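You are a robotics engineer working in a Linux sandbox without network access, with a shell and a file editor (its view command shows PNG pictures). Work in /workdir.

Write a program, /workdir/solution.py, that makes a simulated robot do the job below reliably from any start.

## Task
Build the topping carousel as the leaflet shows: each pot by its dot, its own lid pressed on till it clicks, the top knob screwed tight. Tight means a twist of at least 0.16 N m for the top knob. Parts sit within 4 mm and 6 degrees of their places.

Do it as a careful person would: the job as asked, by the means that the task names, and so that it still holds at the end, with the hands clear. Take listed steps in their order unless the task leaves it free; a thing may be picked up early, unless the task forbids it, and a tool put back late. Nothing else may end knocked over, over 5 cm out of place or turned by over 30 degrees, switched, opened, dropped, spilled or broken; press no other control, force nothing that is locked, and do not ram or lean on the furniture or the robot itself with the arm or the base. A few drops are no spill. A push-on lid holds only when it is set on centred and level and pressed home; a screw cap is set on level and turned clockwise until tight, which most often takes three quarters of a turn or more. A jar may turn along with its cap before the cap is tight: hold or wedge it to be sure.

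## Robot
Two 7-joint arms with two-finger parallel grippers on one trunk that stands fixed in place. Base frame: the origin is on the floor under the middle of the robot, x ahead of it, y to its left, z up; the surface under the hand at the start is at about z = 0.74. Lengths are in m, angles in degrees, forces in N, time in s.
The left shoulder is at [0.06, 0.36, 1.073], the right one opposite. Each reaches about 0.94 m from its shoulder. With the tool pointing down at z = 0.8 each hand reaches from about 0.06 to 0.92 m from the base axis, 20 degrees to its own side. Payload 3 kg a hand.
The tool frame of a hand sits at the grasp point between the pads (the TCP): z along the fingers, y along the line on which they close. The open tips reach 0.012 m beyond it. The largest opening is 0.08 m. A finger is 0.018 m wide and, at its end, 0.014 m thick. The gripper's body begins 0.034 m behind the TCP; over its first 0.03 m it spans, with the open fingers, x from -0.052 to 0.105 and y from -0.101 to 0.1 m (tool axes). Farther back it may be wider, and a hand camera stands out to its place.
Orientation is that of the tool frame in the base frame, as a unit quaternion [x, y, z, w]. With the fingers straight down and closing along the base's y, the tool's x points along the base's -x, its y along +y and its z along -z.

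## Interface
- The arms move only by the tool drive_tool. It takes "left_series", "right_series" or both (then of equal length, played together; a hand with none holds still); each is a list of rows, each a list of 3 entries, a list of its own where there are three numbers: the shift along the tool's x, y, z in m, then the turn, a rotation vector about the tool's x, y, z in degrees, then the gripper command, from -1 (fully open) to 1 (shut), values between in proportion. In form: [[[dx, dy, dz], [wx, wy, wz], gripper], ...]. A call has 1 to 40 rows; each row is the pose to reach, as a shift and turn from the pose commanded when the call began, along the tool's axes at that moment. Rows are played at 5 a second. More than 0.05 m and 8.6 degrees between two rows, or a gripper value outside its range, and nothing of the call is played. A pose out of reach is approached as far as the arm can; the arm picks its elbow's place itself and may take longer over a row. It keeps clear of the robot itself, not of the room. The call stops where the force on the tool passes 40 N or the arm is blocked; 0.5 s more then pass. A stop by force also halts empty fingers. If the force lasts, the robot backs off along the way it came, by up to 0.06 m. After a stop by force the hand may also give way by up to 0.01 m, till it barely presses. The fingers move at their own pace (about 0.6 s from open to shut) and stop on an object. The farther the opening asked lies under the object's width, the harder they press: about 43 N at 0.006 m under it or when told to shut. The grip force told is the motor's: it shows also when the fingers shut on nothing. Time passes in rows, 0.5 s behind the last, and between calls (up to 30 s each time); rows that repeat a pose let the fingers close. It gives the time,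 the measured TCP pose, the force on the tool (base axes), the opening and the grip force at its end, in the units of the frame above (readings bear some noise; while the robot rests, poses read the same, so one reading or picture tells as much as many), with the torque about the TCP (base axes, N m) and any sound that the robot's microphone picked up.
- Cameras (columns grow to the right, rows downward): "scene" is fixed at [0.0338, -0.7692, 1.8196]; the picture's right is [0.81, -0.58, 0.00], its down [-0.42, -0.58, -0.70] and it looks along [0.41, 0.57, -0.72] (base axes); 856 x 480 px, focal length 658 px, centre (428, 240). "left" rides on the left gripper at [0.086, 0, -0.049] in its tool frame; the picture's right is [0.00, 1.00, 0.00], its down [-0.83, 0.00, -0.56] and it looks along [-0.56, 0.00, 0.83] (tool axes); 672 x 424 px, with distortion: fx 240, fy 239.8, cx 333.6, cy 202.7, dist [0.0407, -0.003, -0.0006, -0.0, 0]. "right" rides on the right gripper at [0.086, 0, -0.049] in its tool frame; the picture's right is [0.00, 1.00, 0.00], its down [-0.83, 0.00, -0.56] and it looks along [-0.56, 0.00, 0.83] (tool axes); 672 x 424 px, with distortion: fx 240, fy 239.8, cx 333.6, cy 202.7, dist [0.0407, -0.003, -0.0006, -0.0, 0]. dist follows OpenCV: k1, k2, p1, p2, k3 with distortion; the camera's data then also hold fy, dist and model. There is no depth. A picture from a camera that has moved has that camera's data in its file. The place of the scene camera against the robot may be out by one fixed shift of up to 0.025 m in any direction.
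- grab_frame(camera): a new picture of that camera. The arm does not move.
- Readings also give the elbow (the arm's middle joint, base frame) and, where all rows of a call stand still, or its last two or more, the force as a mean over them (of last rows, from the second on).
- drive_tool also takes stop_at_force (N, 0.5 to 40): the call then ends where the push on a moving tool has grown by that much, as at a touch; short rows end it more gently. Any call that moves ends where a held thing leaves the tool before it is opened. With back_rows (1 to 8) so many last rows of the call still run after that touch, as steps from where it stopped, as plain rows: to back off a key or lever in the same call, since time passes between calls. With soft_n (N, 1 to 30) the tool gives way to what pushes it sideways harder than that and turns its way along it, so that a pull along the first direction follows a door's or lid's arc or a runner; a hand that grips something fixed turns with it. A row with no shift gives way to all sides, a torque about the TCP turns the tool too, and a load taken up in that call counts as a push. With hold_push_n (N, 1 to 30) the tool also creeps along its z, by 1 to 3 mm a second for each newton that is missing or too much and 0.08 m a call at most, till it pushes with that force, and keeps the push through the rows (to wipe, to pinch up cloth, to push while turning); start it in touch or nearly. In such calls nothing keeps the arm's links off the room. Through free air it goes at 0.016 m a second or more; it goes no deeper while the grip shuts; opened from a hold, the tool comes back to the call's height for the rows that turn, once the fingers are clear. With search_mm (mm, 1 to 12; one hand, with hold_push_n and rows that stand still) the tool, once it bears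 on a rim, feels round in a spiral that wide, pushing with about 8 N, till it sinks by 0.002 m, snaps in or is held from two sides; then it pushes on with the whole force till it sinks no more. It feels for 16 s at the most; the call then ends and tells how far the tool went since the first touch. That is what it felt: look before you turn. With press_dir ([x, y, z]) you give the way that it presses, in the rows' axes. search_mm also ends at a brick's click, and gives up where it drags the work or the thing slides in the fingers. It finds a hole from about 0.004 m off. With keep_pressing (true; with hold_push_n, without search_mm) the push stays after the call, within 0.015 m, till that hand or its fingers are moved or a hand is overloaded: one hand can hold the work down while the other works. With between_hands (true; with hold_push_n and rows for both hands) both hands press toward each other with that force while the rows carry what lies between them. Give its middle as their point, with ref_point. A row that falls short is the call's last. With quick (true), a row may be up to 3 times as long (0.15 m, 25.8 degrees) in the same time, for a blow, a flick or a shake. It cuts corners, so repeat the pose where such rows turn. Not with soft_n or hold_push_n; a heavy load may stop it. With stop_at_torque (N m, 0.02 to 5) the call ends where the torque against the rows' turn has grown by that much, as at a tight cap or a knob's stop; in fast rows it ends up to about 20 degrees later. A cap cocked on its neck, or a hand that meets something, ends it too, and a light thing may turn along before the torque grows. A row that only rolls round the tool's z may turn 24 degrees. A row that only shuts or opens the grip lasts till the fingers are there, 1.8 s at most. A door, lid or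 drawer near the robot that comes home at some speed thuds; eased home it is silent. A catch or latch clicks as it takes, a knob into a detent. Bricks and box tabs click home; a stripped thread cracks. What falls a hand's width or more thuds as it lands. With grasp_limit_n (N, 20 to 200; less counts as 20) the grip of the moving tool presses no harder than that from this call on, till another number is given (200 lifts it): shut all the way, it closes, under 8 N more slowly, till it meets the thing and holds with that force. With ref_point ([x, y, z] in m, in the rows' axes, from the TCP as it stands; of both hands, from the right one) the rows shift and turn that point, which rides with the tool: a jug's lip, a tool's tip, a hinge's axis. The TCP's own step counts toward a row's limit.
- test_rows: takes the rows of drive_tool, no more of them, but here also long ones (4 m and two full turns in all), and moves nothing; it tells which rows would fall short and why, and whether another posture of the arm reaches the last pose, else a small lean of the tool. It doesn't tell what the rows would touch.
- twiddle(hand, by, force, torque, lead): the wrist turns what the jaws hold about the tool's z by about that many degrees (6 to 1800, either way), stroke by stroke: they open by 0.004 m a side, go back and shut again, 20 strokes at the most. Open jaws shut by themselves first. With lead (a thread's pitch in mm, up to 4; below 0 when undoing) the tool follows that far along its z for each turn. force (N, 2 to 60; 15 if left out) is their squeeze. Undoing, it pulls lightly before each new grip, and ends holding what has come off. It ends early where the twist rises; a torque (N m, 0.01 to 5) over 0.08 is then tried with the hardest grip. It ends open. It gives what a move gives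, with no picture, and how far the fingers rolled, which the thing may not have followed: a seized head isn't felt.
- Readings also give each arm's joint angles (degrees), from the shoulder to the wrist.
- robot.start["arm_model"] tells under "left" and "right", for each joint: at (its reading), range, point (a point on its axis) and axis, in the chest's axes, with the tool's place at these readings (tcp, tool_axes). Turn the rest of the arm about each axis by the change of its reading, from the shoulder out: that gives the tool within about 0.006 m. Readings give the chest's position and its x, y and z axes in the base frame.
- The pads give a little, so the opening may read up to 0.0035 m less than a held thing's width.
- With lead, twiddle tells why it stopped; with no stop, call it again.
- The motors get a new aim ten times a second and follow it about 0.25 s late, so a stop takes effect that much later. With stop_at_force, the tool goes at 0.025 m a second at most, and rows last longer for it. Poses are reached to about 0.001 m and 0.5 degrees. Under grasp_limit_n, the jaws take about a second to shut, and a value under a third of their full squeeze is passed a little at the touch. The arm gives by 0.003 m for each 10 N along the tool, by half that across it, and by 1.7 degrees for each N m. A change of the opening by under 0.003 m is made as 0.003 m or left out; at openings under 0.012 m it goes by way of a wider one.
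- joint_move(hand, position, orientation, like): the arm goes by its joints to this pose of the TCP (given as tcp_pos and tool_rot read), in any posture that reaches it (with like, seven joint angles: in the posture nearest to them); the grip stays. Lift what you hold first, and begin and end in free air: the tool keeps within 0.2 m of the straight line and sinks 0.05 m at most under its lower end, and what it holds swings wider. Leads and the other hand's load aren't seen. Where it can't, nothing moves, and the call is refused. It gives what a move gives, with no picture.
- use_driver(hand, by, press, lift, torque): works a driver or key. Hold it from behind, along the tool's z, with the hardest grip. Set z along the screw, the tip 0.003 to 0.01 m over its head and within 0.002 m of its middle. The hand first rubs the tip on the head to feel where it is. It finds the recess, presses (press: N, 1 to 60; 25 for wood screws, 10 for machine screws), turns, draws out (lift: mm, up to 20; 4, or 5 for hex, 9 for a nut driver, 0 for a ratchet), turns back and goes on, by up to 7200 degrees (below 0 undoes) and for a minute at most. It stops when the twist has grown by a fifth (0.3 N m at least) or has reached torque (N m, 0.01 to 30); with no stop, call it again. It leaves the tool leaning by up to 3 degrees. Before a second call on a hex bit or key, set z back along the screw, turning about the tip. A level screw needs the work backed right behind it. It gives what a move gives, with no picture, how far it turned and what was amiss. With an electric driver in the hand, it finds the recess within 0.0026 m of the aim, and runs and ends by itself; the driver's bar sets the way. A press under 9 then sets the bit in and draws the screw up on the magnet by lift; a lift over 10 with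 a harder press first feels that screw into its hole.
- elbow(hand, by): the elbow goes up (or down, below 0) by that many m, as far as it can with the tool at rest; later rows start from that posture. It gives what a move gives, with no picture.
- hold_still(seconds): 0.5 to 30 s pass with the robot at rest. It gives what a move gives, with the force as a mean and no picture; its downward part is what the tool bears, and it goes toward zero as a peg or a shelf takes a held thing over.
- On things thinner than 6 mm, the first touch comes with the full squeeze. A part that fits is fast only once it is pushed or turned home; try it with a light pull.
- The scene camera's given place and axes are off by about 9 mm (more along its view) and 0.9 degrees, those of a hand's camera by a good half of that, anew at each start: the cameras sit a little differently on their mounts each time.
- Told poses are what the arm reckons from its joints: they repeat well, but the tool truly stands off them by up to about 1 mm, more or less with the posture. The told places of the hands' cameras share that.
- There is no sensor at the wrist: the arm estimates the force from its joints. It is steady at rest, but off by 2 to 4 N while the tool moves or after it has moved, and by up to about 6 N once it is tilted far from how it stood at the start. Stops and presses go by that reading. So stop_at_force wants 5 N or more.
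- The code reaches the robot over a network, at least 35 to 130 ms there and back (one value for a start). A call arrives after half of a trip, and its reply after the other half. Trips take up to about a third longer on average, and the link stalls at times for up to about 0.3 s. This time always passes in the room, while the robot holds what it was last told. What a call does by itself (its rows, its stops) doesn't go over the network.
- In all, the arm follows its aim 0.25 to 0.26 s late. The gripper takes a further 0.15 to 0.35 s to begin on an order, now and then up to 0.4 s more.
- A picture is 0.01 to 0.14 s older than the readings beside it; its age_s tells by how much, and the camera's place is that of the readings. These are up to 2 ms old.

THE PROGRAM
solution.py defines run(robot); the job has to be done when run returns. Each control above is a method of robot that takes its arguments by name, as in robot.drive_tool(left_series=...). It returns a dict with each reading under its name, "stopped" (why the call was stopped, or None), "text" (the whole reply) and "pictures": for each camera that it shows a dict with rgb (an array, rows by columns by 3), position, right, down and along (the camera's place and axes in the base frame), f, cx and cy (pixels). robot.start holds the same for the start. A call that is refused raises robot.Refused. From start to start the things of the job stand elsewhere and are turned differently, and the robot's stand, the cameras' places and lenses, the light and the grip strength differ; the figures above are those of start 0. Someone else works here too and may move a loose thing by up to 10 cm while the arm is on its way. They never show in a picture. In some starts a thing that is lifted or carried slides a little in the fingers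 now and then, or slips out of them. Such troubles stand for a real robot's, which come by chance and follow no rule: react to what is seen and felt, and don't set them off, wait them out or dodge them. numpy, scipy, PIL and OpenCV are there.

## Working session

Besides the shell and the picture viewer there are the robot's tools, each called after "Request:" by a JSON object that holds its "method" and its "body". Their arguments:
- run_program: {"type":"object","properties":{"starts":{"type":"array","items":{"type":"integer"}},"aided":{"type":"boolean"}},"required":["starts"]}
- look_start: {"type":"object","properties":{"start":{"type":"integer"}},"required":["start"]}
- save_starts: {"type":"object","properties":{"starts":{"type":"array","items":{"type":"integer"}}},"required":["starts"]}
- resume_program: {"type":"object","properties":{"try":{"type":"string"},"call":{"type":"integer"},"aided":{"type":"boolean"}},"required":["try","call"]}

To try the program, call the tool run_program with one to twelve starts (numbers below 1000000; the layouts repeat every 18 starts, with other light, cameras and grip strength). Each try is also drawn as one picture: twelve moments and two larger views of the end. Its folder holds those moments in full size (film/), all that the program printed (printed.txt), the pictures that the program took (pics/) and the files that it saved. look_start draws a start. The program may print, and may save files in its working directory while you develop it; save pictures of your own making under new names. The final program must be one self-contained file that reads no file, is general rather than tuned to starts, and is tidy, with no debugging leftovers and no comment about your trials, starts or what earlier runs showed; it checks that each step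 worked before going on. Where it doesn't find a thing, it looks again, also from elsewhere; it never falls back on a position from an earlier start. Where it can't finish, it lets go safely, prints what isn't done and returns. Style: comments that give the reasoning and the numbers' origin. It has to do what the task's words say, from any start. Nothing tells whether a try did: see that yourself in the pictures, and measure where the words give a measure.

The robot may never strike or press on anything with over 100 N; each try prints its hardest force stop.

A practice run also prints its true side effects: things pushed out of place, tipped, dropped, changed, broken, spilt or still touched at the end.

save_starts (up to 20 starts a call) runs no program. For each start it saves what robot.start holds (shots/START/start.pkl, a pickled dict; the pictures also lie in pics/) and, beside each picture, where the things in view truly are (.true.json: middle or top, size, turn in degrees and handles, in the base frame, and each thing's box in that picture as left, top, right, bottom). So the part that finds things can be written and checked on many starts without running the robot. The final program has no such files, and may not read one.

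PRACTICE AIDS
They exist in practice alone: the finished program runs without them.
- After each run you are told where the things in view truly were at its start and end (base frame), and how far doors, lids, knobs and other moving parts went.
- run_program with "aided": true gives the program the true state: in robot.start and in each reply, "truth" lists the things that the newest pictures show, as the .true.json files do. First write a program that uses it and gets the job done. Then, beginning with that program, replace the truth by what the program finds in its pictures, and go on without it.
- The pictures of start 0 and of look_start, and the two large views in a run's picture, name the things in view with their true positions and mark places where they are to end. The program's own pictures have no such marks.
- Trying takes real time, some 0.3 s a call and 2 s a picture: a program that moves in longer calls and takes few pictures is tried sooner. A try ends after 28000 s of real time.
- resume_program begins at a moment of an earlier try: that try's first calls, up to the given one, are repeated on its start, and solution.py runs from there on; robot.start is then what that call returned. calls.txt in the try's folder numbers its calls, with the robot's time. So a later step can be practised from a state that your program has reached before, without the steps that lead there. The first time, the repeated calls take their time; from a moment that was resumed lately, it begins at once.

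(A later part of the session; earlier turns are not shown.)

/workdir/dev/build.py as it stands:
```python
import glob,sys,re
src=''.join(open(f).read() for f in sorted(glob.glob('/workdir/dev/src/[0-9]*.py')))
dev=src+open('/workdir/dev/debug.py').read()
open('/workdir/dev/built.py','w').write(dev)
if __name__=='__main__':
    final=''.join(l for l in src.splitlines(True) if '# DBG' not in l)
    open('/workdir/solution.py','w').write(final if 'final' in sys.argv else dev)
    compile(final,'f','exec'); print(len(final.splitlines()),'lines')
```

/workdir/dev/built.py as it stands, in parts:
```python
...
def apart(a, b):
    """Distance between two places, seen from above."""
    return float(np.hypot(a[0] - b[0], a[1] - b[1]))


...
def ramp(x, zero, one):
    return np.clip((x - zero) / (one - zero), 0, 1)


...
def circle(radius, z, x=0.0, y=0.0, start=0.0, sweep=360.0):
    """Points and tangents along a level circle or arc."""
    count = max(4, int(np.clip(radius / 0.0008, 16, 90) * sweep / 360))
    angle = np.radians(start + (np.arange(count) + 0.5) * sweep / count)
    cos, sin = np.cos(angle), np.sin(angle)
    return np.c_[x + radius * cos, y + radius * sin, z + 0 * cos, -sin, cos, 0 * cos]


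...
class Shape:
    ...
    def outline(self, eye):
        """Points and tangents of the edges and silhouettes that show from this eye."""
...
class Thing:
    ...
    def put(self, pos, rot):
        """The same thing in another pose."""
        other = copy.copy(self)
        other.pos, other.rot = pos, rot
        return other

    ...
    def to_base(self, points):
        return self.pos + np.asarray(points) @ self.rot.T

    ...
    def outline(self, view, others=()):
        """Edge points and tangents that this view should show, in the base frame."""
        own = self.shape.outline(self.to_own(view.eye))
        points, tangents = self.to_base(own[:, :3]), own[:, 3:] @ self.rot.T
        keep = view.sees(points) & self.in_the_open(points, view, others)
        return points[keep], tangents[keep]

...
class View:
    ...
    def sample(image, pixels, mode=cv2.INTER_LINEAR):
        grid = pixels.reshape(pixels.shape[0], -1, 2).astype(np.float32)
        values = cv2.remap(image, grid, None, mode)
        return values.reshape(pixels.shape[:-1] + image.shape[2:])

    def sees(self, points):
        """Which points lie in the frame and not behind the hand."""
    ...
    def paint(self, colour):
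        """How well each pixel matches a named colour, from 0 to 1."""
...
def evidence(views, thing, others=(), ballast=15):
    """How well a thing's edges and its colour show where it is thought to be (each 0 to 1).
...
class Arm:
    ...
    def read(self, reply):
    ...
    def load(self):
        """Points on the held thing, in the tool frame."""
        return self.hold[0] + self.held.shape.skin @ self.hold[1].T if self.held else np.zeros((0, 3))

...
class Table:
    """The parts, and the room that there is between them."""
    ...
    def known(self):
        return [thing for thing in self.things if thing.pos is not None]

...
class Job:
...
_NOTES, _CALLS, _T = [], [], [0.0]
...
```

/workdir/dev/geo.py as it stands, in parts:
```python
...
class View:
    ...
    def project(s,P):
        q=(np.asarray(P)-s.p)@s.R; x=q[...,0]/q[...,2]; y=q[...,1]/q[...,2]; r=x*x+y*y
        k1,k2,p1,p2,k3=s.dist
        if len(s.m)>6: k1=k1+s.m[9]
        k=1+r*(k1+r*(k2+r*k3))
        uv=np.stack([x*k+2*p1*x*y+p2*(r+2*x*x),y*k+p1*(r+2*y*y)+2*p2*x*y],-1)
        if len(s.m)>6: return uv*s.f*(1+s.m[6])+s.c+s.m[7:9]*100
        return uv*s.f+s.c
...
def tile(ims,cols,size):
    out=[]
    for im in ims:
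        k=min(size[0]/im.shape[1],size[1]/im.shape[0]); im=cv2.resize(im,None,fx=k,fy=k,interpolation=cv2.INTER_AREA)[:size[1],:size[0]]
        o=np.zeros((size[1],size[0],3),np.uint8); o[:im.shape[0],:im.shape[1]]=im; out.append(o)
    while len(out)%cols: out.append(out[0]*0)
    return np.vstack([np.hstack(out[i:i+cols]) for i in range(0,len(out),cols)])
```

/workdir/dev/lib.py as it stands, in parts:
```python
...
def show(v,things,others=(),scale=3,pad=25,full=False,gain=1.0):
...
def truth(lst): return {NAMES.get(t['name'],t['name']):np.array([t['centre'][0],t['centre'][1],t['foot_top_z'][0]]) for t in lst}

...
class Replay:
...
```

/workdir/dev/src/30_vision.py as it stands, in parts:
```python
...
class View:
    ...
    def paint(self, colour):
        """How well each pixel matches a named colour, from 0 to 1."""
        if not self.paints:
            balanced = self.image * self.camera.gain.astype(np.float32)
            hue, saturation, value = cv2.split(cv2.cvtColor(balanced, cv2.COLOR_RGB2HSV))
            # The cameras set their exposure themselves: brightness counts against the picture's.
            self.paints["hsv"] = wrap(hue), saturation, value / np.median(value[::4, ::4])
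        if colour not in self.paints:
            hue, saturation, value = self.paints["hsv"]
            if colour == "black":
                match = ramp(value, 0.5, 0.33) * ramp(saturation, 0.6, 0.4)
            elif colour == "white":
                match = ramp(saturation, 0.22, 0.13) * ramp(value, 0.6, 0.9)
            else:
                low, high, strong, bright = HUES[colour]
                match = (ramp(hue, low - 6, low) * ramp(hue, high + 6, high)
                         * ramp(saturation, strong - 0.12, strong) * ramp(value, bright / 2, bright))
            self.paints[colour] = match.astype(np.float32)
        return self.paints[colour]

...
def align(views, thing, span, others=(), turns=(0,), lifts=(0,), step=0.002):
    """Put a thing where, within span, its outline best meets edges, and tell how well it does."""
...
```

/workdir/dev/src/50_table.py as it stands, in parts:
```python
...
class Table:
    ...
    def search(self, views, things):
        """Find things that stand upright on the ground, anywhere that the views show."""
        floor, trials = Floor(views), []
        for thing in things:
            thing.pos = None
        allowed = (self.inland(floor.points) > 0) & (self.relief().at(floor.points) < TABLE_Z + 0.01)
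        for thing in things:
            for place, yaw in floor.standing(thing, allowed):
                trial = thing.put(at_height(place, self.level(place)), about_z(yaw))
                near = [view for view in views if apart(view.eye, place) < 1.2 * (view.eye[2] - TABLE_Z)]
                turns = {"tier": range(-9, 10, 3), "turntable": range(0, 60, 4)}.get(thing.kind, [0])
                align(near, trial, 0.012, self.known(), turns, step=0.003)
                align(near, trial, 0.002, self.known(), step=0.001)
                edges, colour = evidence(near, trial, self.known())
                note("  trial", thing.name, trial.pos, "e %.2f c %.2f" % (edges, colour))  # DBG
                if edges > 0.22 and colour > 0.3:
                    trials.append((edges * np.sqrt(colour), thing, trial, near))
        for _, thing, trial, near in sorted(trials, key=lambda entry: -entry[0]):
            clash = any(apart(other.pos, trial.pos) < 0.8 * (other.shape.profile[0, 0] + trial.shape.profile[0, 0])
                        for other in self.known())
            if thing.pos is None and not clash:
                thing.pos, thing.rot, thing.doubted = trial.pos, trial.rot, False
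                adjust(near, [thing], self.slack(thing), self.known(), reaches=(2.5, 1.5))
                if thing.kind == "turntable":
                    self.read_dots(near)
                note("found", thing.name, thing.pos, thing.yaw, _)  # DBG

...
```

```bash
cd /workdir; for s in 0 8 12; do echo "--- $s"; grep -v "trial\|    mv\|found" runs/019_start$s/notes.txt | cut -c1-200 | head -60; done
```

```text
--- 0
  2    1.8 route left cost 0.55 top 1.150 low 1.106 aside 0.00 n 9
  4    6.5 straighten left [-22.4, -49.9, 0.3, 149.4, 0.2, 80.6, -22.2]
  4    6.5 route right cost 0.32 top 1.168 low 1.114 aside 0.00 n 6
  7   10.1 route right cost 0.26 top 1.168 low 1.143 aside 0.00 n 14
  9   14.4 route right cost 0.22 top 1.141 low 1.118 aside 0.00 n 12
 11   18.4 route right cost 0.12 top 1.116 low 1.016 aside 0.00 n 7
 13   21.7 route right cost 0.20 top 0.996 low 0.975 aside 0.00 n 11
 15   25.4 route right cost 0.18 top 0.979 low 0.973 aside 0.00 n 10
 17   29.0 route right cost 0.18 top 0.980 low 0.979 aside 0.00 n 10
 19   32.8 seat right [-0.0848  4.8939  3.1251] [ 0.549 -0.151 -0.277] [ 0.55  0.65  0.73  0.69  0.65 -0.1  -0.01]
 19   32.8 route right cost 0.16 top 1.168 low 1.027 aside 0.00 n 5
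 22   37.4 route right cost 0.26 top 1.168 low 1.143 aside 0.00 n 14
 24   41.8 route right cost 0.22 top 1.141 low 1.118 aside 0.00 n 12
 26   45.9 route right cost 0.13 top 1.116 low 1.016 aside 0.00 n 7
 28   49.1 route right cost 0.20 top 0.996 low 0.974 aside 0.00 n 11
 30   52.9 route right cost 0.18 top 0.979 low 0.973 aside 0.00 n 10
 32   56.4 route right cost 0.18 top 0.980 low 0.979 aside 0.00 n 10
 34   60.0 seat right [0.4572 3.1504 4.7104] [ 0.3387 -0.2844 -0.8271] [0.49 0.6  0.67 0.66 0.52 0.59 0.66]
 34   60.0 route right cost 1.18 top 1.150 low 0.990 aside 0.00 n 17
 36   66.7 straighten right [-34.3, -42.2, -0.6, 145.2, -0.5, 76.8, -14.7]
 36   66.7 route left cost 0.44 top 1.166 low 1.152 aside 0.00 n 8
 39   70.7 route left cost 0.26 top 1.166 low 1.141 aside 0.00 n 14
 41   75.0 route left cost 0.22 top 1.139 low 1.117 aside 0.00 n 12
 43   79.0 dots [ 0.  16.   0.   0.   0.3  0. ]
 43   79.0 route left cost 0.25 top 1.115 low 1.009 aside 0.00 n 7
 45   82.9 route left cost 0.26 top 0.987 low 0.966 aside 0.00 n 11
 47   86.6 route left cost 0.33 top 0.970 low 0.964 aside 0.00 n 10
 49   90.2 route left cost 0.32 top 0.971 low 0.970 aside 0.00 n 10
 51   93.8 seat left [-2.7796 -0.7908 -8.2276] [-0.6478  0.2469 -0.3955] [0.84 0.84 0.82 0.78 0.87 0.79 0.86]
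 51   93.8 dots [57.7  0.   0.   0.5  0.3  0. ]
 51   93.8 leaflet 0.824 [0.18  0.636]
 51   93.8 room -0.514 0.782 0.9844 [array([ 0.644, -0.19 ,  0.336,  0.336]), array([0.644, 0.434, 0.328, 0.312])]
 51   93.8 seat left [-2.5974 -0.5215 -8.5591] [-0.6256  0.2129 -0.4594]
 51   93.8 seat right [1.31   2.7339 3.2685] [ 0.3565 -0.3681 -0.696 ]
 51   93.8 ===== ring 
 51   93.8 grips ring []
 51   93.8 grips ring []
 51   93.8 grips ring []
 51   93.8 grips red bottle [(1.38, 'left', 20.0, 20.0, -120.0), (1.78, 'left', -20.0, -160.0, -140.0)]
 51   93.8 route left cost 0.71 top 0.971 low 0.908 aside 0.00 n 11
 53  105.7 confirm red bottle [0.8318 0.039  0.7406] [-0.6  0.2 -0.9] yaw 0.0 tilt 0.0 e 0.58 c 0.72
 55  108.6 confirm red bottle [0.8321 0.0391 0.7398] [ 0.4  0.2 -0.8] yaw -0.0 tilt 0.0 e 0.60 c 0.58
 57  112.5 route left cost 1.52 top 0.862 low 0.838 aside 0.04 n 22
 62  126.5 confirm red bottle [0.42   0.0599 0.7401] [ 0.  -0.3  0.1] yaw -140.3 tilt 0.0 e 0.65 c 0.55
 62  126.5 ===== ring 
 62  126.5 grips ring []
 62  126.5 grips ring []
 62  126.5 grips ring []
 62  126.5 TROUBLE ring no hand could get at it
 64  130.4 ===== ring 
 64  130.4 grips ring []
 64  130.4 grips ring []
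 64  130.4 grips ring []
 64  130.4 TROUBLE ring no hand could get at it
 66  133.8 ===== ring 
 66  133.8 grips ring []
 66  133.8 grips ring []
 66  133.8 grips ring []
 66  133.8 TROUBLE ring no hand could get at it
 68  137.0 ===== ring 
--- 8
  2    2.0 route left cost 0.36 top 1.150 low 1.108 aside 0.00 n 7
  4    6.0 straighten left [-22.7, -50.0, 0.5, 149.5, 0.4, 80.5, -22.5]
  4    6.0 route right cost 0.11 top 1.169 low 1.114 aside 0.00 n 6
  7    9.5 route right cost 0.26 top 1.169 low 1.144 aside 0.00 n 14
  9   13.8 route right cost 0.22 top 1.142 low 1.119 aside 0.00 n 12
 11   17.7 route right cost 0.19 top 1.117 low 1.015 aside 0.00 n 7
 13   20.8 route right cost 0.29 top 0.994 low 0.973 aside 0.00 n 11
 15   24.5 route right cost 0.18 top 0.976 low 0.971 aside 0.00 n 10
 17   28.0 route right cost 0.18 top 0.978 low 0.977 aside 0.00 n 10
 19   31.5 seat right [  5.6513   5.248  -11.9817] [ 0.2507 -0.2742 -0.1122] [0.7  0.   0.62 0.68 0.   0.62 0.7 ]
 19   31.5 route right cost 1.41 top 1.150 low 0.987 aside 0.00 n 20
 21   39.2 straighten right [-34.2, -42.1, -0.6, 145.1, -0.7, 76.9, -14.4]
 21   39.2 route left cost 0.44 top 1.166 low 1.152 aside 0.00 n 8
 24   43.1 route left cost 0.26 top 1.166 low 1.141 aside 0.00 n 14
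 26   47.4 route left cost 0.22 top 1.139 low 1.117 aside 0.00 n 12
 28   51.3 dots [ 0.  11.6  0.   0.   0.3  0. ]
 28   51.3 route left cost 0.54 top 1.114 low 1.005 aside 0.00 n 9
 30   55.4 route left cost 0.26 top 0.989 low 0.968 aside 0.00 n 11
 32   59.2 route left cost 0.32 top 0.972 low 0.966 aside 0.00 n 10
 34   62.6 route left cost 0.32 top 0.973 low 0.972 aside 0.00 n 10
 36   66.1 seat left [ 0.3813  2.9446 -0.6158] [-0.5418  0.0777  0.1343] [0.85 0.85 0.83 0.8  0.87 0.8  0.86]
 36   66.1 dots [53.2  0.   0.   0.3  0.   0. ]
 36   66.1 leaflet 0.892 [0.268 0.732]
 36   66.1 room -0.366 0.926 1.0524 [array([ 0.694, -0.036,  0.332,  0.332]), array([0.694, 0.588, 0.316, 0.332])]
 36   66.1 seat left [ 0.4447  2.9514 -0.6999] [-0.544   0.0678  0.1299]
 36   66.1 seat right [  5.0232   7.0171 -15.0063] [ 0.3818 -0.2061 -0.1005]
 36   66.1 ===== ring 
 36   66.1 grips ring [(0.0, 'left', -40.0, -100.0, -100.0)]
 36   66.1 route left cost 0.61 top 0.973 low 0.840 aside 0.00 n 20
 38   79.0 confirm ring [0.6445 0.8387 0.7392] [ 0.6  0.4 -0.8] yaw 0.0 tilt 0.0 e 0.57 c 0.84
 40   82.2 confirm ring [0.6446 0.8388 0.7395] [0.2 0.1 0.3] yaw 0.0 tilt 0.0 e 0.43 c 0.88
 42   85.4 route left cost 5.17 top 0.962 low 0.772 aside 0.20 n 26
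 43   87.9 TROUBLE ring it slipped out of the fingers
 45   91.2 ===== ring find
 45   91.2 find ring
 45   91.2 route left cost 0.50 top 1.008 low 0.962 aside 0.00 n 26
 48   98.4 route left cost 0.26 top 1.012 low 1.008 aside 0.00 n 14
 50  102.7 route left cost 0.26 top 1.012 low 1.012 aside 0.00 n 14
 52  107.0 fallen ring [0.5949 0.7811 0.7392] [0. 0. 1.] tilt 0 m 0.536
 52  107.0 SEATED ring [-87.7 479.6 -24.8] tilt 0.0 turn 0.0
 52  107.0 ===== ring 
 52  107.0 grips ring []
 52  107.0 grips ring []
 52  107.0 grips ring []
 52  107.0 grips red bottle [(0.59, 'left', 0.0, -150.0, -150.0), (0.6, 'right', 0.0, -10.0, -10.0)]
 52  107.0 route left cost 0.94 top 1.012 low 0.905 aside 0.00 n 14
 54  116.7 confirm red bottle [0.5302 0.2755 0.7396] [-0.9  0.5  0.4] yaw 0.0 tilt 0.0 e 0.61 c 0.73
 56  119.3 confirm red bottle [0.5305 0.2755 0.7401] [0.3 0.  0.5] yaw 0.0 tilt 0.0 e 0.67 c 0.73
 58  123.0 route left cost 0.18 top 0.836 low 0.836 aside 0.00 n 5
 63  131.3 confirm red bottle [0.4597 0.2806 0.7401] [-0.4  0.1  0.1] yaw 0.0 tilt 0.0 e 0.59 c 0.74
 63  131.3 ===== ring 
 63  131.3 grips ring []
 63  131.3 grips ring []
 63  131.3 grips ring []
 63  131.3 TROUBLE ring no hand could get at it
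 65  135.2 ===== ring 
 65  135.2 grips ring []
 65  135.2 grips ring []
 65  135.2 grips ring []
 65  135.2 TROUBLE ring no hand could get at it
--- 12
  2    1.7 route left cost 0.61 top 1.150 low 1.106 aside 0.00 n 10
  4    6.6 straighten left [-22.6, -50.0, 0.4, 149.5, 0.3, 80.5, -22.5]
  4    6.6 route right cost 0.22 top 1.167 low 1.114 aside 0.00 n 6
  7   10.1 route right cost 0.26 top 1.167 low 1.142 aside 0.00 n 14
  9   14.4 route right cost 0.22 top 1.140 low 1.118 aside 0.00 n 12
 11   18.3 route right cost 0.12 top 1.116 low 1.014 aside 0.00 n 7
 13   21.5 route right cost 0.20 top 0.994 low 0.972 aside 0.00 n 11
 15   25.2 route right cost 0.19 top 0.977 low 0.971 aside 0.00 n 10
 17   28.8 route right cost 0.18 top 0.978 low 0.977 aside 0.00 n 10
 19   32.3 seat right [1.1608 0.8493 6.4579] [-0.0982  0.3503 -0.6572] [0.61 0.6  0.6  0.68 0.58 0.63 0.69]
 19   32.3 route right cost 1.15 top 1.150 low 0.988 aside 0.00 n 17
 21   39.0 straighten right [-34.1, -42.0, -0.8, 145.0, -0.5, 77.2, -14.7]
 21   39.0 route left cost 0.44 top 1.166 low 1.152 aside 0.00 n 8
 24   43.0 route left cost 0.26 top 1.166 low 1.141 aside 0.00 n 14
 26   47.3 route left cost 0.22 top 1.139 low 1.117 aside 0.00 n 12
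 28   51.2 dots [ 0. 17.  0.  0.  0.  0.]
 28   51.2 route left cost 0.33 top 1.115 low 1.007 aside 0.00 n 7
 30   55.1 route left cost 0.26 top 0.985 low 0.964 aside 0.00 n 11
 32   58.8 route left cost 0.32 top 0.968 low 0.962 aside 0.00 n 10
 34   62.3 route left cost 0.32 top 0.969 low 0.968 aside 0.00 n 10
 36   65.8 seat left [-1.1924  1.2624 -9.9573] [ 0.012  -0.0503  0.5246] [0.85 0.86 0.84 0.82 0.88 0.82 0.87]
 36   65.8 dots [51.9  0.   0.   0.   0.   0. ]
 36   65.8 leaflet 0.816 [0.2   0.648]
 36   65.8 room -0.462 0.826 0.97639996 [array([ 0.638, -0.136,  0.332,  0.34 ]), array([0.646, 0.486, 0.312, 0.332])]
 36   65.8 seat left [ -1.0799   1.4076 -10.2306] [ 0.0208 -0.0692  0.501 ]
 36   65.8 seat right [1.0155 2.2202 3.9413] [ 0.0141  0.3729 -0.7285]
 36   65.8 ===== ring 
 36   65.8 grips ring []
 36   65.8 grips ring []
 36   65.8 grips ring []
 36   65.8 TROUBLE ring no hand could get at it
 38   75.2 ===== ring 
 38   75.2 grips ring []
 38   75.2 grips ring []
 38   75.2 grips ring []
 38   75.2 TROUBLE ring no hand could get at it
 40   78.3 ===== ring 
 40   78.3 grips ring []
 40   78.3 grips ring []
 40   78.3 grips ring []
 40   78.3 TROUBLE ring no hand could get at it
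 42   81.3 ===== ring 
 42   81.3 grips ring []
 42   81.3 grips ring []
 42   81.3 grips ring []
 42   81.3 TROUBLE ring no hand could get at it
 44   84.2 ===== ring 
 44   84.2 grips ring []
 44   84.2 grips ring []
 44   84.2 grips ring []
 44   84.2 TROUBLE ring no hand could get at it
 46   87.2 ===== ring 
 46   87.2 grips ring []
 46   87.2 grips ring []
 46   87.2 grips ring []
 46   87.2 TROUBLE ring no hand could get at it
 48   90.1 ===== ring 
 48   90.1 grips ring []
 48   90.1 grips ring []
 48   90.1 grips ring []
```

View /workdir/runs/019_start5/film.png

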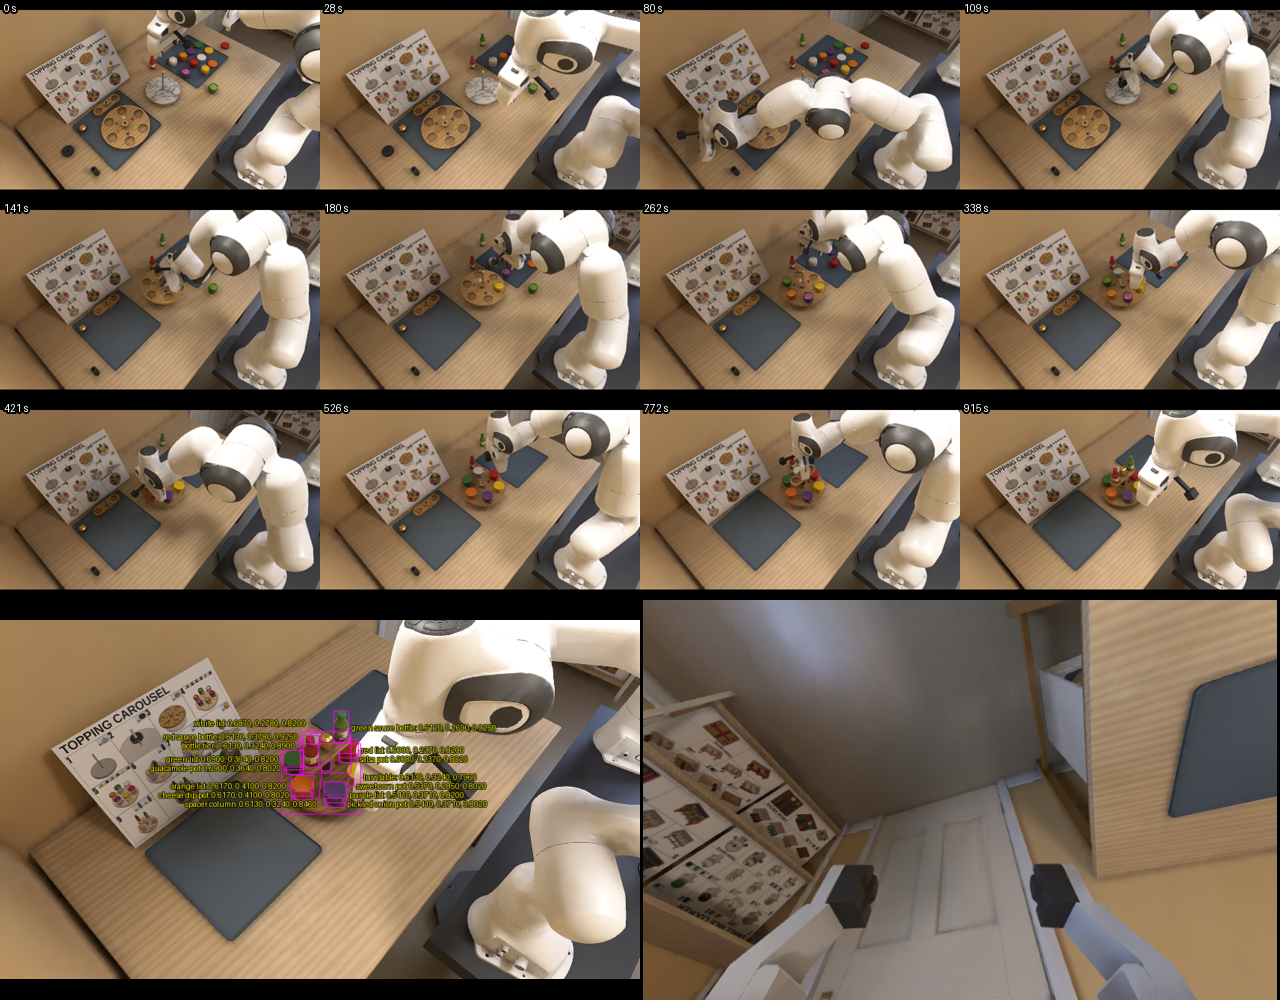

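```bash
cd /workdir; ls shots shots/0 shots/0/pics 2>/dev/null | head -40; grep -h "found ring" runs/019_start*/notes.txt; grep "" runs/019_start5/notes.txt | grep "SEATED\|TROUBLE\|cpu\|twiddle\|grips" | cut -c1-170; tail -20 runs/018_start9/solution.py
```

```text
shots:
0
1
10
11
12
13
14
15
16
17
2
3
4
5
6
7
8
9

shots/0:
pics
start.pkl

shots/0/pics:
000_left.json
000_left.png
000_left.true.json
000_right.json
000_right.png
000_right.true.json
000_scene.json
000_scene.png
000_scene.true.json
 51   93.8 found ring [0.7642 0.5469 0.7435] -1.305e-16 0.4544
 36   65.8 found ring [0.7659 0.5976 0.7437] -1.731e-16 0.447
 35   66.8 found ring [0.7144 0.8748 0.7395] 4.054e-16 0.7462
 36   66.1 found ring [0.6441 0.8388 0.7392] 1.07e-15 0.7532
 52  107.0 found ring [0.5949 0.7811 0.7392] 5.71e-18 0.7088
 35   66.8 grips ring [(2.0, 'left', -40.0, -120.0, -120.0)]
 50  112.8 SEATED ring [-1.  -0.4 -1.9] tilt 0.0 turn 0.0
 50  112.8 grips turntable [(0.0, 'left', -40.0, -120.0, -120.0)]
 65  144.7 SEATED turntable [ 0.   0.  -0.7] tilt 0.0 turn 0.0
 65  144.7 grips yellow pot [(0.51, 'left', 0.0, 40.0, 40.0), (1.81, 'right', 0.0, 40.0, 40.0)]
 79  172.8 SEATED yellow pot [ 0.6  0.  -1.9] tilt 0.2 turn 0.0
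 79  172.8 grips purple pot [(0.67, 'left', 0.0, -100.0, -40.0), (2.29, 'left', -15.0, 70.0, 90.0)]
 92  201.3 SEATED purple pot [ 1.  -0.6 -1.2] tilt 1.1 turn 0.0
 92  201.3 grips orange pot [(0.58, 'left', 0.0, -130.0, -100.0), (2.26, 'left', -15.0, 40.0, 30.0)]
105  229.0 SEATED orange pot [-0.9 -1.  -1.5] tilt 0.2 turn 0.0
105  229.0 grips green pot [(0.94, 'left', 0.0, -150.0, -150.0), (2.02, 'left', 15.0, -170.0, -150.0)]
119  256.9 SEATED green pot [-0.5 -0.7 -1.6] tilt 0.1 turn 0.0
119  256.9 grips white pot [(1.65, 'left', 0.0, -80.0, -80.0), (2.25, 'left', -15.0, -90.0, -90.0)]
133  281.3 SEATED white pot [ 0.9  0.  -1.4] tilt 0.4 turn 0.0
133  281.3 grips red pot [(2.22, 'right', 15.0, 90.0, 90.0), (2.32, 'left', 0.0, 40.0, 30.0)]
148  311.0 SEATED red pot [-0.4  0.9 -0.5] tilt 1.0 turn 0.0
148  311.0 grips yellow lid [(2.96, 'left', 0.0, -60.0, 20.0), (3.35, 'right', 0.0, 60.0, 30.0)]
164  351.1 SEATED yellow lid [ 1.9  0.5 -0.4] tilt 0.5 turn 0.0
164  351.1 grips purple lid [(0.51, 'left', 0.0, -40.0, -40.0), (2.5, 'left', 15.0, -40.0, -40.0)]
184  389.8 SEATED purple lid [ 0.6 -0.9 -1.6] tilt 0.7 turn 0.0
184  389.8 grips orange lid [(0.67, 'left', 0.0, -170.0, -100.0), (2.12, 'left', 15.0, -10.0, -100.0)]
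198  422.8 SEATED orange lid [-0.5 -0.8  0.1] tilt 0.9 turn 0.0
198  422.8 grips green lid [(1.69, 'left', 0.0, -110.0, -180.0), (2.98, 'left', 15.0, -100.0, -180.0)]
212  453.9 SEATED green lid [-1.7  0.6 -1. ] tilt 2.7 turn 0.0
212  453.9 grips white lid [(1.67, 'left', 0.0, -80.0, -80.0), (2.27, 'left', -15.0, -90.0, -90.0)]
229  494.2 SEATED white lid [-0.1  1.2 -0.1] tilt 0.5 turn 0.0
229  494.2 grips red lid [(2.26, 'left', 0.0, 30.0, 60.0), (2.42, 'left', -15.0, 30.0, -30.0)]
243  526.0 SEATED red lid [ 0.6  1.4 -1.7] tilt 0.3 turn 0.0
243  526.0 grips spacer [(0.0, 'left', -40.0, -110.0, -110.0)]
259  563.9 SEATED spacer [-0.1 -0.1 -2.1] tilt 0.0 turn 0.0
259  563.9 grips tier [(0.01, 'left', 0.0, -10.0, -13.0), (0.71, 'left', 15.0, -30.0, -33.0)]
273  598.8 SEATED tier [-0.5 -0.5 -1.4] tilt 0.0 turn -3.5
273  598.8 grips knob []
273  598.8 grips knob [(4.46, 'left', 20.0, 60.0, -110.0), (4.95, 'left', -20.0, -110.0, 10.0)]
273  598.8 grips knob [(1.61, 'left', 0.0, -130.0, -130.0)]
285  627.6 grips knob [(1.65, 'left', 0.0, -130.0, -130.0)]
298  716.5 twiddle [0.613  0.3244 0.9279] 720 None None
299  771.8 twiddle [0.6133 0.3243 0.9257] 720 None None
300  845.8 twiddle [0.6131 0.3247 0.9243] 679 the twist at the wrist rose to the torque asked for None
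302  847.2 SEATED knob [0.2 1.4 0.7] tilt 0.0 turn 0.0
302  847.2 SEATED tier [-0.5 -0.6 -1.5] tilt 0.0 turn -3.4
302  847.2 grips green bottle [(2.35, 'left', 35.0, -10.0, 20.0), (3.28, 'left', 50.0, -10.0, -30.0)]
315  872.9 SEATED green bottle [-0.8  0.1  1.8] tilt 3.9 turn 0.0
315  872.9 grips red bottle [(0.0, 'left', 0.0, -90.0, -90.0), (0.7, 'left', 20.0, -90.0, -90.0)]
330  910.4 SEATED red bottle [-0.2  1.7  4.2] tilt 1.3 turn 0.0
331  914.9 cpu 36.51
        return call
_run = run
def run(robot):
    t0 = _time.process_time()
    try:
        return _run(_Recorder(robot))
    finally:
        note('cpu', _time.process_time() - t0)
        if type(robot).__name__ != 'Replay':
            open('notes.txt', 'w').write('\n'.join(_NOTES) + '\n')
            _pickle.dump((robot.start, _CALLS), open('calls.pkl', 'wb'))

def _survey_only(self):
    self.survey()
    print('missing', [t.name for t in self.table.things if t.pos is None])
    _pickle.dump(([(t.pos, t.rot) for t in self.table.things], {k: (v.heights if isinstance(v, Relief) else v) for k, v in self.table.__dict__.items() if k != 'things'}), open('table.pkl', 'wb'))
    raise SystemExit
def _run(robot):
    try: _survey_only(Job(robot))
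    except SystemExit: pass
```

```bash
cd /workdir; grep "trial ring\|found ring" runs/018_start15/notes.txt runs/018_start12/notes.txt runs/019_start0/notes.txt | cut -c1-150
cat > dev/s1.py <<'EOF'
from lib import *
def survey(d):
    """replay a survey and give job and views"""
    R=Replay(d); built._NOTES.clear(); job=Job(R); got={}
    orig=Table.read_room
    def rr(self,views): got['views']=views; return orig(self,views)
    Table.read_room=rr
    try: job.survey()
    finally: Table.read_room=orig
    return job,got['views']
if __name__=='__main__':
    job,views=survey('/workdir/runs/018_start15')
    ring=job.table['ring'].put(np.array([0.816,0.575,0.744]),np.eye(3))
    ims=[]
    for v in views[7:]:
        if len(ring.outline(v)[0])>8:
            im=show(v,[ring],scale=3,pad=25); ims.append(im)
            uv=v.project(ring.to_base([[0.015,0,0.012],[0,0.04,0],[-0.04,0,0],[0,-0.04,0]])); v.paint('black')
            print([np.round(View.sample(c,uv),2) for c in v.paints['hsv'][1:]], evidence([v],ring))
    cv2.imwrite('/workdir/dev/m.png',tile(ims,4) if False else np.hstack([cv2.resize(i,(240,240)) for i in ims]))
EOF
cd dev; time python3 s1.py; grep -n "def tile" -A8 geo.py
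```

```text
runs/018_start15/notes.txt: 36   65.5   trial ring [0.833 0.584 0.744] e 0.15 c 0.93
runs/018_start15/notes.txt: 36   65.5   trial ring [0.808 0.585 0.744] e 0.12 c 0.96
runs/018_start15/notes.txt: 36   65.5   trial ring [0.829 0.56  0.744] e 0.10 c 0.97
runs/018_start15/notes.txt: 36   65.5   trial ring [0.825 0.524 0.744] e 0.10 c 0.88
runs/018_start15/notes.txt: 36   65.5   trial ring [0.609 0.75  0.74 ] e 0.19 c 0.50
runs/018_start15/notes.txt: 36   65.5   trial ring [ 0.683 -0.1    0.744] e 0.14 c 0.36
runs/018_start15/notes.txt: 36   65.5   trial ring [0.804 0.571 0.744] e 0.14 c 0.95
runs/018_start15/notes.txt: 36   65.5   trial ring [0.779 0.511 0.744] e 0.10 c 0.70
runs/018_start12/notes.txt: 36   65.7   trial ring [0.782 0.611 0.744] e 0.15 c 0.97
runs/018_start12/notes.txt: 36   65.7   trial ring [0.791 0.545 0.744] e 0.08 c 0.87
runs/018_start12/notes.txt: 36   65.7   trial ring [0.765 0.6   0.744] e 0.36 c 0.97
runs/018_start12/notes.txt: 36   65.7   trial ring [0.57  0.689 0.74 ] e 0.19 c 0.47
runs/018_start12/notes.txt: 36   65.7   trial ring [0.784 0.588 0.744] e 0.08 c 0.97
runs/018_start12/notes.txt: 36   65.7   trial ring [0.738 0.534 0.744] e 0.11 c 0.76
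runs/018_start12/notes.txt: 36   65.7   trial ring [ 0.63  -0.014  0.744] e 0.18 c 0.50
runs/018_start12/notes.txt: 36   65.7   trial ring [0.766 0.596 0.744] e 0.42 c 0.98
runs/018_start12/notes.txt: 36   65.7 found ring [0.7659 0.5978 0.7442] -1.85e-16 0.4164
runs/019_start0/notes.txt: 51   93.8   trial ring [0.774 0.566 0.744] e 0.18 c 0.90
runs/019_start0/notes.txt: 51   93.8   trial ring [0.778 0.496 0.744] e 0.08 c 0.76
runs/019_start0/notes.txt: 51   93.8   trial ring [0.763 0.546 0.744] e 0.46 c 0.98
runs/019_start0/notes.txt: 51   93.8   trial ring [ 0.544 -0.062  0.744] e 0.09 c 0.58
runs/019_start0/notes.txt: 51   93.8   trial ring [0.775 0.543 0.744] e 0.12 c 0.96
runs/019_start0/notes.txt: 51   93.8   trial ring [ 0.633 -0.05   0.744] e 0.16 c 0.56
runs/019_start0/notes.txt: 51   93.8   trial ring [0.412 0.641 0.74 ] e 0.22 c 0.43
runs/019_start0/notes.txt: 51   93.8   trial ring [0.635 0.558 0.744] e 0.09 c 0.44
runs/019_start0/notes.txt: 51   93.8 found ring [0.7642 0.5469 0.7435] -1.305e-16 0.4544
[array([0.29, 0.12, 0.08, 0.09], dtype=float32), array([0.23, 0.15, 0.35, 0.34], dtype=float32)] (np.float64(0.4291477138448923), np.float64(0.8636363636363636))
[array([0.25, 0.04, 0.09, 0.09], dtype=float32), array([0.27, 0.2 , 0.39, 0.36], dtype=float32)] (np.float64(0.36702973938295), np.float64(0.875))
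[array([0.29, 0.14, 0.09, 0.04], dtype=float32), array([0.24, 0.18, 0.37, 0.29], dtype=float32)] (np.float64(0.39093272425127024), np.float64(0.875))
[array([0.  , 0.  , 0.04, 0.08], dtype=float32), array([0.  , 0.  , 0.35, 0.35], dtype=float32)] (np.float64(0.23915082450085084), np.float64(0.8))
[array([0.38, 0.09, 0.06, 0.05], dtype=float32), array([0.22, 0.15, 0.36, 0.3 ], dtype=float32)] (np.float64(0.34746371431027884), np.float64(0.8720858891805013))
[array([0.22, 0.11, 0.12, 0.17], dtype=float32), array([0.25, 0.23, 0.42, 0.46], dtype=float32)] (np.float64(0.4532890140663313), np.float64(0.875))
[array([0.33, 0.03, 0.04, 0.04], dtype=float32), array([0.23, 0.13, 0.34, 0.3 ], dtype=float32)] (np.float64(0.41927014864603956), np.float64(0.875))
72:def tile(ims,cols,size):
73-    out=[]
74-    for im in ims:
75-        k=min(size[0]/im.shape[1],size[1]/im.shape[0]); im=cv2.resize(im,None,fx=k,fy=k,interpolation=cv2.INTER_AREA)[:size[1],:size[0]]
76-        o=np.zeros((size[1],size[0],3),np.uint8); o[:im.shape[0],:im.shape[1]]=im; out.append(o)
77-    while len(out)%cols: out.append(out[0]*0)
78-    return np.vstack([np.hstack(out[i:i+cols]) for i in range(0,len(out),cols)])
real	0m9.491s
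user	0m9.445s
sys	0m0.552s
```

View /workdir/dev/m.png

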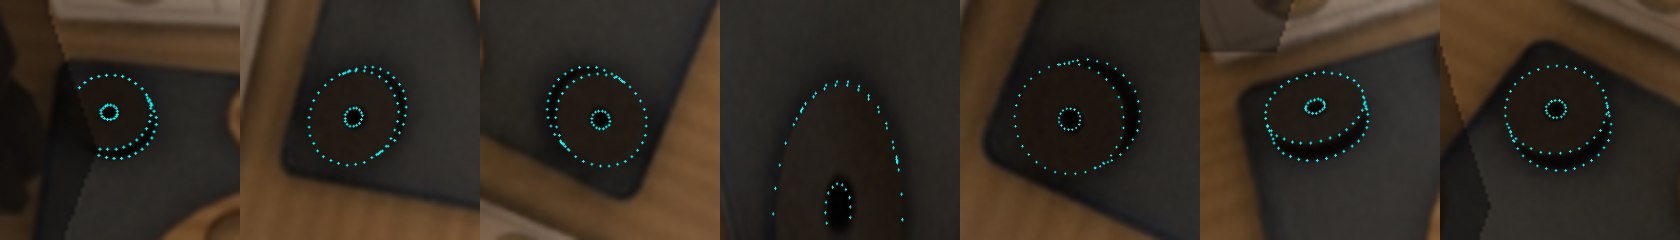

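```bash
cd /workdir/dev; cat > s2.py <<'EOF'
from s1 import *
import json
def truth0(n):
    out={}
    for c in ('scene','left','right'):
        j=json.load(open(f'/workdir/shots/{n%18}/pics/000_{c}.true.json'))
        out.update(truth(j if isinstance(j,list) else j['things']))
    return out
RUNS=sorted(glob.glob('/workdir/runs/018_*')+glob.glob('/workdir/runs/019_*')+glob.glob('/workdir/runs/020_*'))
if __name__=='__main__':
  for d in RUNS:
    n=int(d.split('start')[1]); job,views=survey(d); T=truth0(n)
    s=f'{n:2d} '
    for name in ('ring','spacer'):
        if name not in T: continue
        th=job.table[name].put(T[name],np.eye(3)); vals=[];sats=[]
        pts=th.to_base(np.vstack([circle(r*p,z)[::2,:3] for r,z in th.shape.core for p in (0.55,0.9)]))
        for v in views:
            ok=v.sees(pts)
            if ok.sum()>5 and apart(v.eye,th.pos)<0.4:
                v.paint('black'); uv=v.project(pts[ok]); vals.append(np.median(View.sample(v.paints['hsv'][2],uv))); sats.append(np.median(View.sample(v.paints['hsv'][1],uv)))
        s+=f'{name} v {min(vals):.2f}-{max(vals):.2f} s {min(sats):.2f}-{max(sats):.2f}  '
    err={t.name:(t.pos-T[t.name])*1000 for t in job.table.known() if t.name in T}
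    s+=' | '+' '.join(f'{k}:{np.round(e,1)}' for k,e in err.items() if np.hypot(*e[:2])>2.5 or abs(e[2])>1.5)
    print(s, 'missing',[t.name for t in job.table.things if t.pos is None])
EOF
time python3 s2.py
```

```text
10 ring v 0.29-0.32 s 0.10-0.11  spacer v 0.21-0.27 s 0.11-0.15   |  missing []
11 ring v 0.32-0.37 s 0.09-0.13  spacer v 0.22-0.26 s 0.08-0.19   |  missing []
12 ring v 0.23-0.27 s 0.14-0.25  spacer v 0.22-0.30 s 0.07-0.18   | green lid:[-0.6  2.6 -0.5] missing []
13 ring v 0.24-0.27 s 0.11-0.19  spacer v 0.23-0.31 s 0.10-0.34   |  missing []
14 ring v 0.33-0.35 s 0.12-0.12  spacer v 0.24-0.33 s 0.13-0.33   |  missing []
15 ring v 0.22-0.28 s 0.16-0.36  spacer v 0.24-0.26 s 0.14-0.27   |  missing ['ring']
16 ring v 0.24-0.25 s 0.05-0.12  spacer v 0.24-0.32 s 0.09-0.12   | green bottle:[0.4 2.6 1.8] missing []
17 ring v 0.23-0.26 s 0.16-0.27  spacer v 0.22-0.31 s 0.06-0.42   | green bottle:[ 0.3 -0.4 -1.8] missing []
 9 ring v 0.24-0.26 s 0.13-0.20  spacer v 0.19-0.30 s 0.07-0.12   | spacer:[0.4 0.9 1.8] missing []
 0 ring v 0.23-0.28 s 0.06-0.12  spacer v 0.25-0.33 s 0.09-0.18   | foot:[89.7  0.   0. ] red bottle:[-0.6 -0.3  1.6] red lid:[ 1.3 -2.3  0.7] green lid:[ 2.5 -1.4 -0.9] missing []
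12 ring v 0.23-0.27 s 0.15-0.26  spacer v 0.22-0.30 s 0.08-0.17   |  missing []
 5 ring v 0.27-0.30 s 0.09-0.14  spacer v 0.24-0.36 s 0.07-0.21   | green bottle:[ 1.   0.7 -1.6] missing []
 8 ring v 0.30-0.33 s 0.08-0.09  spacer v 0.23-0.31 s 0.06-0.26   |  missing []
real	1m55.885s
user	1m57.441s
sys	0m3.781s
```

```bash
cd /workdir/dev; python3 - <<'EOF'
import re
def sub(f,a,b):
    s=open(f).read(); assert s.count(a)==1,(f,a,s.count(a)); open(f,'w').write(s.replace(a,b))
sub('src/30_vision.py','''            if colour == "black":
                match = ramp(value, 0.5, 0.33) * ramp(saturation, 0.6, 0.4)''','''            if colour == "black":              # 0.2 to 0.35 on the black parts, 0.3 to 0.45 on a tray
                match = ramp(value, 0.55, 0.2) * ramp(saturation, 0.6, 0.4)''')
sub('src/50_table.py','align(near, trial, 0.012, self.known(), turns, step=0.003)','align(near, trial, 0.018, self.known(), turns, step=0.003)')
EOF
cat > sub.py <<'EOF'
def sub(f,a,b):
    f='/workdir/dev/src/'+{'1':'10_head','2':'20_shapes','3':'30_vision','4':'40_arm','5':'50_table','6':'60_job'}[str(f)]+'.py'
    s=open(f).read(); assert s.count(a)==1,(f,a,s.count(a)); open(f,'w').write(s.replace(a,b))
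EOF
cat >> debug.py <<'EOF'
_survey = Job.survey
def _survey_dump(self):
    _survey(self)
    if type(getattr(self.arms[0].robot, 'robot', self.arms[0].robot)).__name__ != 'Replay':
        _pickle.dump(([(t.pos, t.rot) for t in self.table.things], {k: (v.heights if isinstance(v, Relief) else v) for k, v in self.table.__dict__.items() if k != 'things'}), open('table.pkl', 'wb'))
Job.survey = _survey_dump
EOF
cat > s3.py <<'EOF'
from s2 import *
for d in ('018_start15','018_start12','019_start0','018_start11'):
    job,views=survey('/workdir/runs/'+d); print(d); print('\n'.join(l for l in built._NOTES if 'ring' in l or 'spacer' in l))
EOF
python3 s3.py | cut -c10-100 | awk '!/e 0.[01]/'
```

```text
15
0   trial ring [0.816 0.575 0.744] e 0.44 c 0.86
0   trial ring [0.815 0.575 0.744] e 0.48 c 0.86
0   trial ring [0.815 0.575 0.744] e 0.46 c 0.86
0   trial ring [0.815 0.575 0.744] e 0.48 c 0.86
0   trial spacer [0.609 0.743 0.74 ] e 0.83 c 0.81
0 found spacer [0.6089 0.7434 0.7393] 1.302e-15 0.7445
0 found ring [0.8155 0.5756 0.7434] -2.467e-16 0.4433
12
0   trial ring [0.766 0.598 0.744] e 0.48 c 0.83
0   trial ring [0.765 0.598 0.744] e 0.49 c 0.83
0   trial ring [0.765 0.598 0.744] e 0.49 c 0.83
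0   trial spacer [0.564 0.678 0.74 ] e 0.87 c 0.80
0 found spacer [0.5638 0.6784 0.7393] 4.725e-16 0.7718
0 found ring [0.7658 0.5978 0.7442] -1.758e-16 0.4446
0
0   trial ring [0.763 0.547 0.744] e 0.46 c 0.82
0   trial ring [0.764 0.546 0.744] e 0.46 c 0.82
0   trial ring [0.764 0.546 0.744] e 0.45 c 0.82
0   trial ring [0.412 0.641 0.74 ] e 0.22 c 0.34
0   trial spacer [0.405 0.63  0.74 ] e 0.82 c 0.70
0 found spacer [0.4049 0.6306 0.7386] -2.029e-16 0.688
0 found ring [0.7642 0.5469 0.7435] -1.187e-16 0.4176
11
0   trial ring [0.549 0.689 0.74 ] e 0.77 c 0.58
0   trial ring [0.733 0.725 0.74 ] e 0.21 c 0.41
0   trial ring [ 0.627 -0.011  0.744] e 0.21 c 0.36
0   trial spacer [0.736 0.721 0.74 ] e 0.79 c 0.88
0 found spacer [0.7365 0.7212 0.7392] 2.187e-16 0.7441
0 found ring [0.5499 0.6902 0.7395] 1.128e-15 0.5894
```

```bash
cd /workdir; python3 dev/build.py; cat >> solution.py <<'EOF'
def _run(robot):
    job = Job(robot); job.survey()
    print('missing', [t.name for t in job.table.things if t.pos is None])
EOF
```

```text
1741 lines
```

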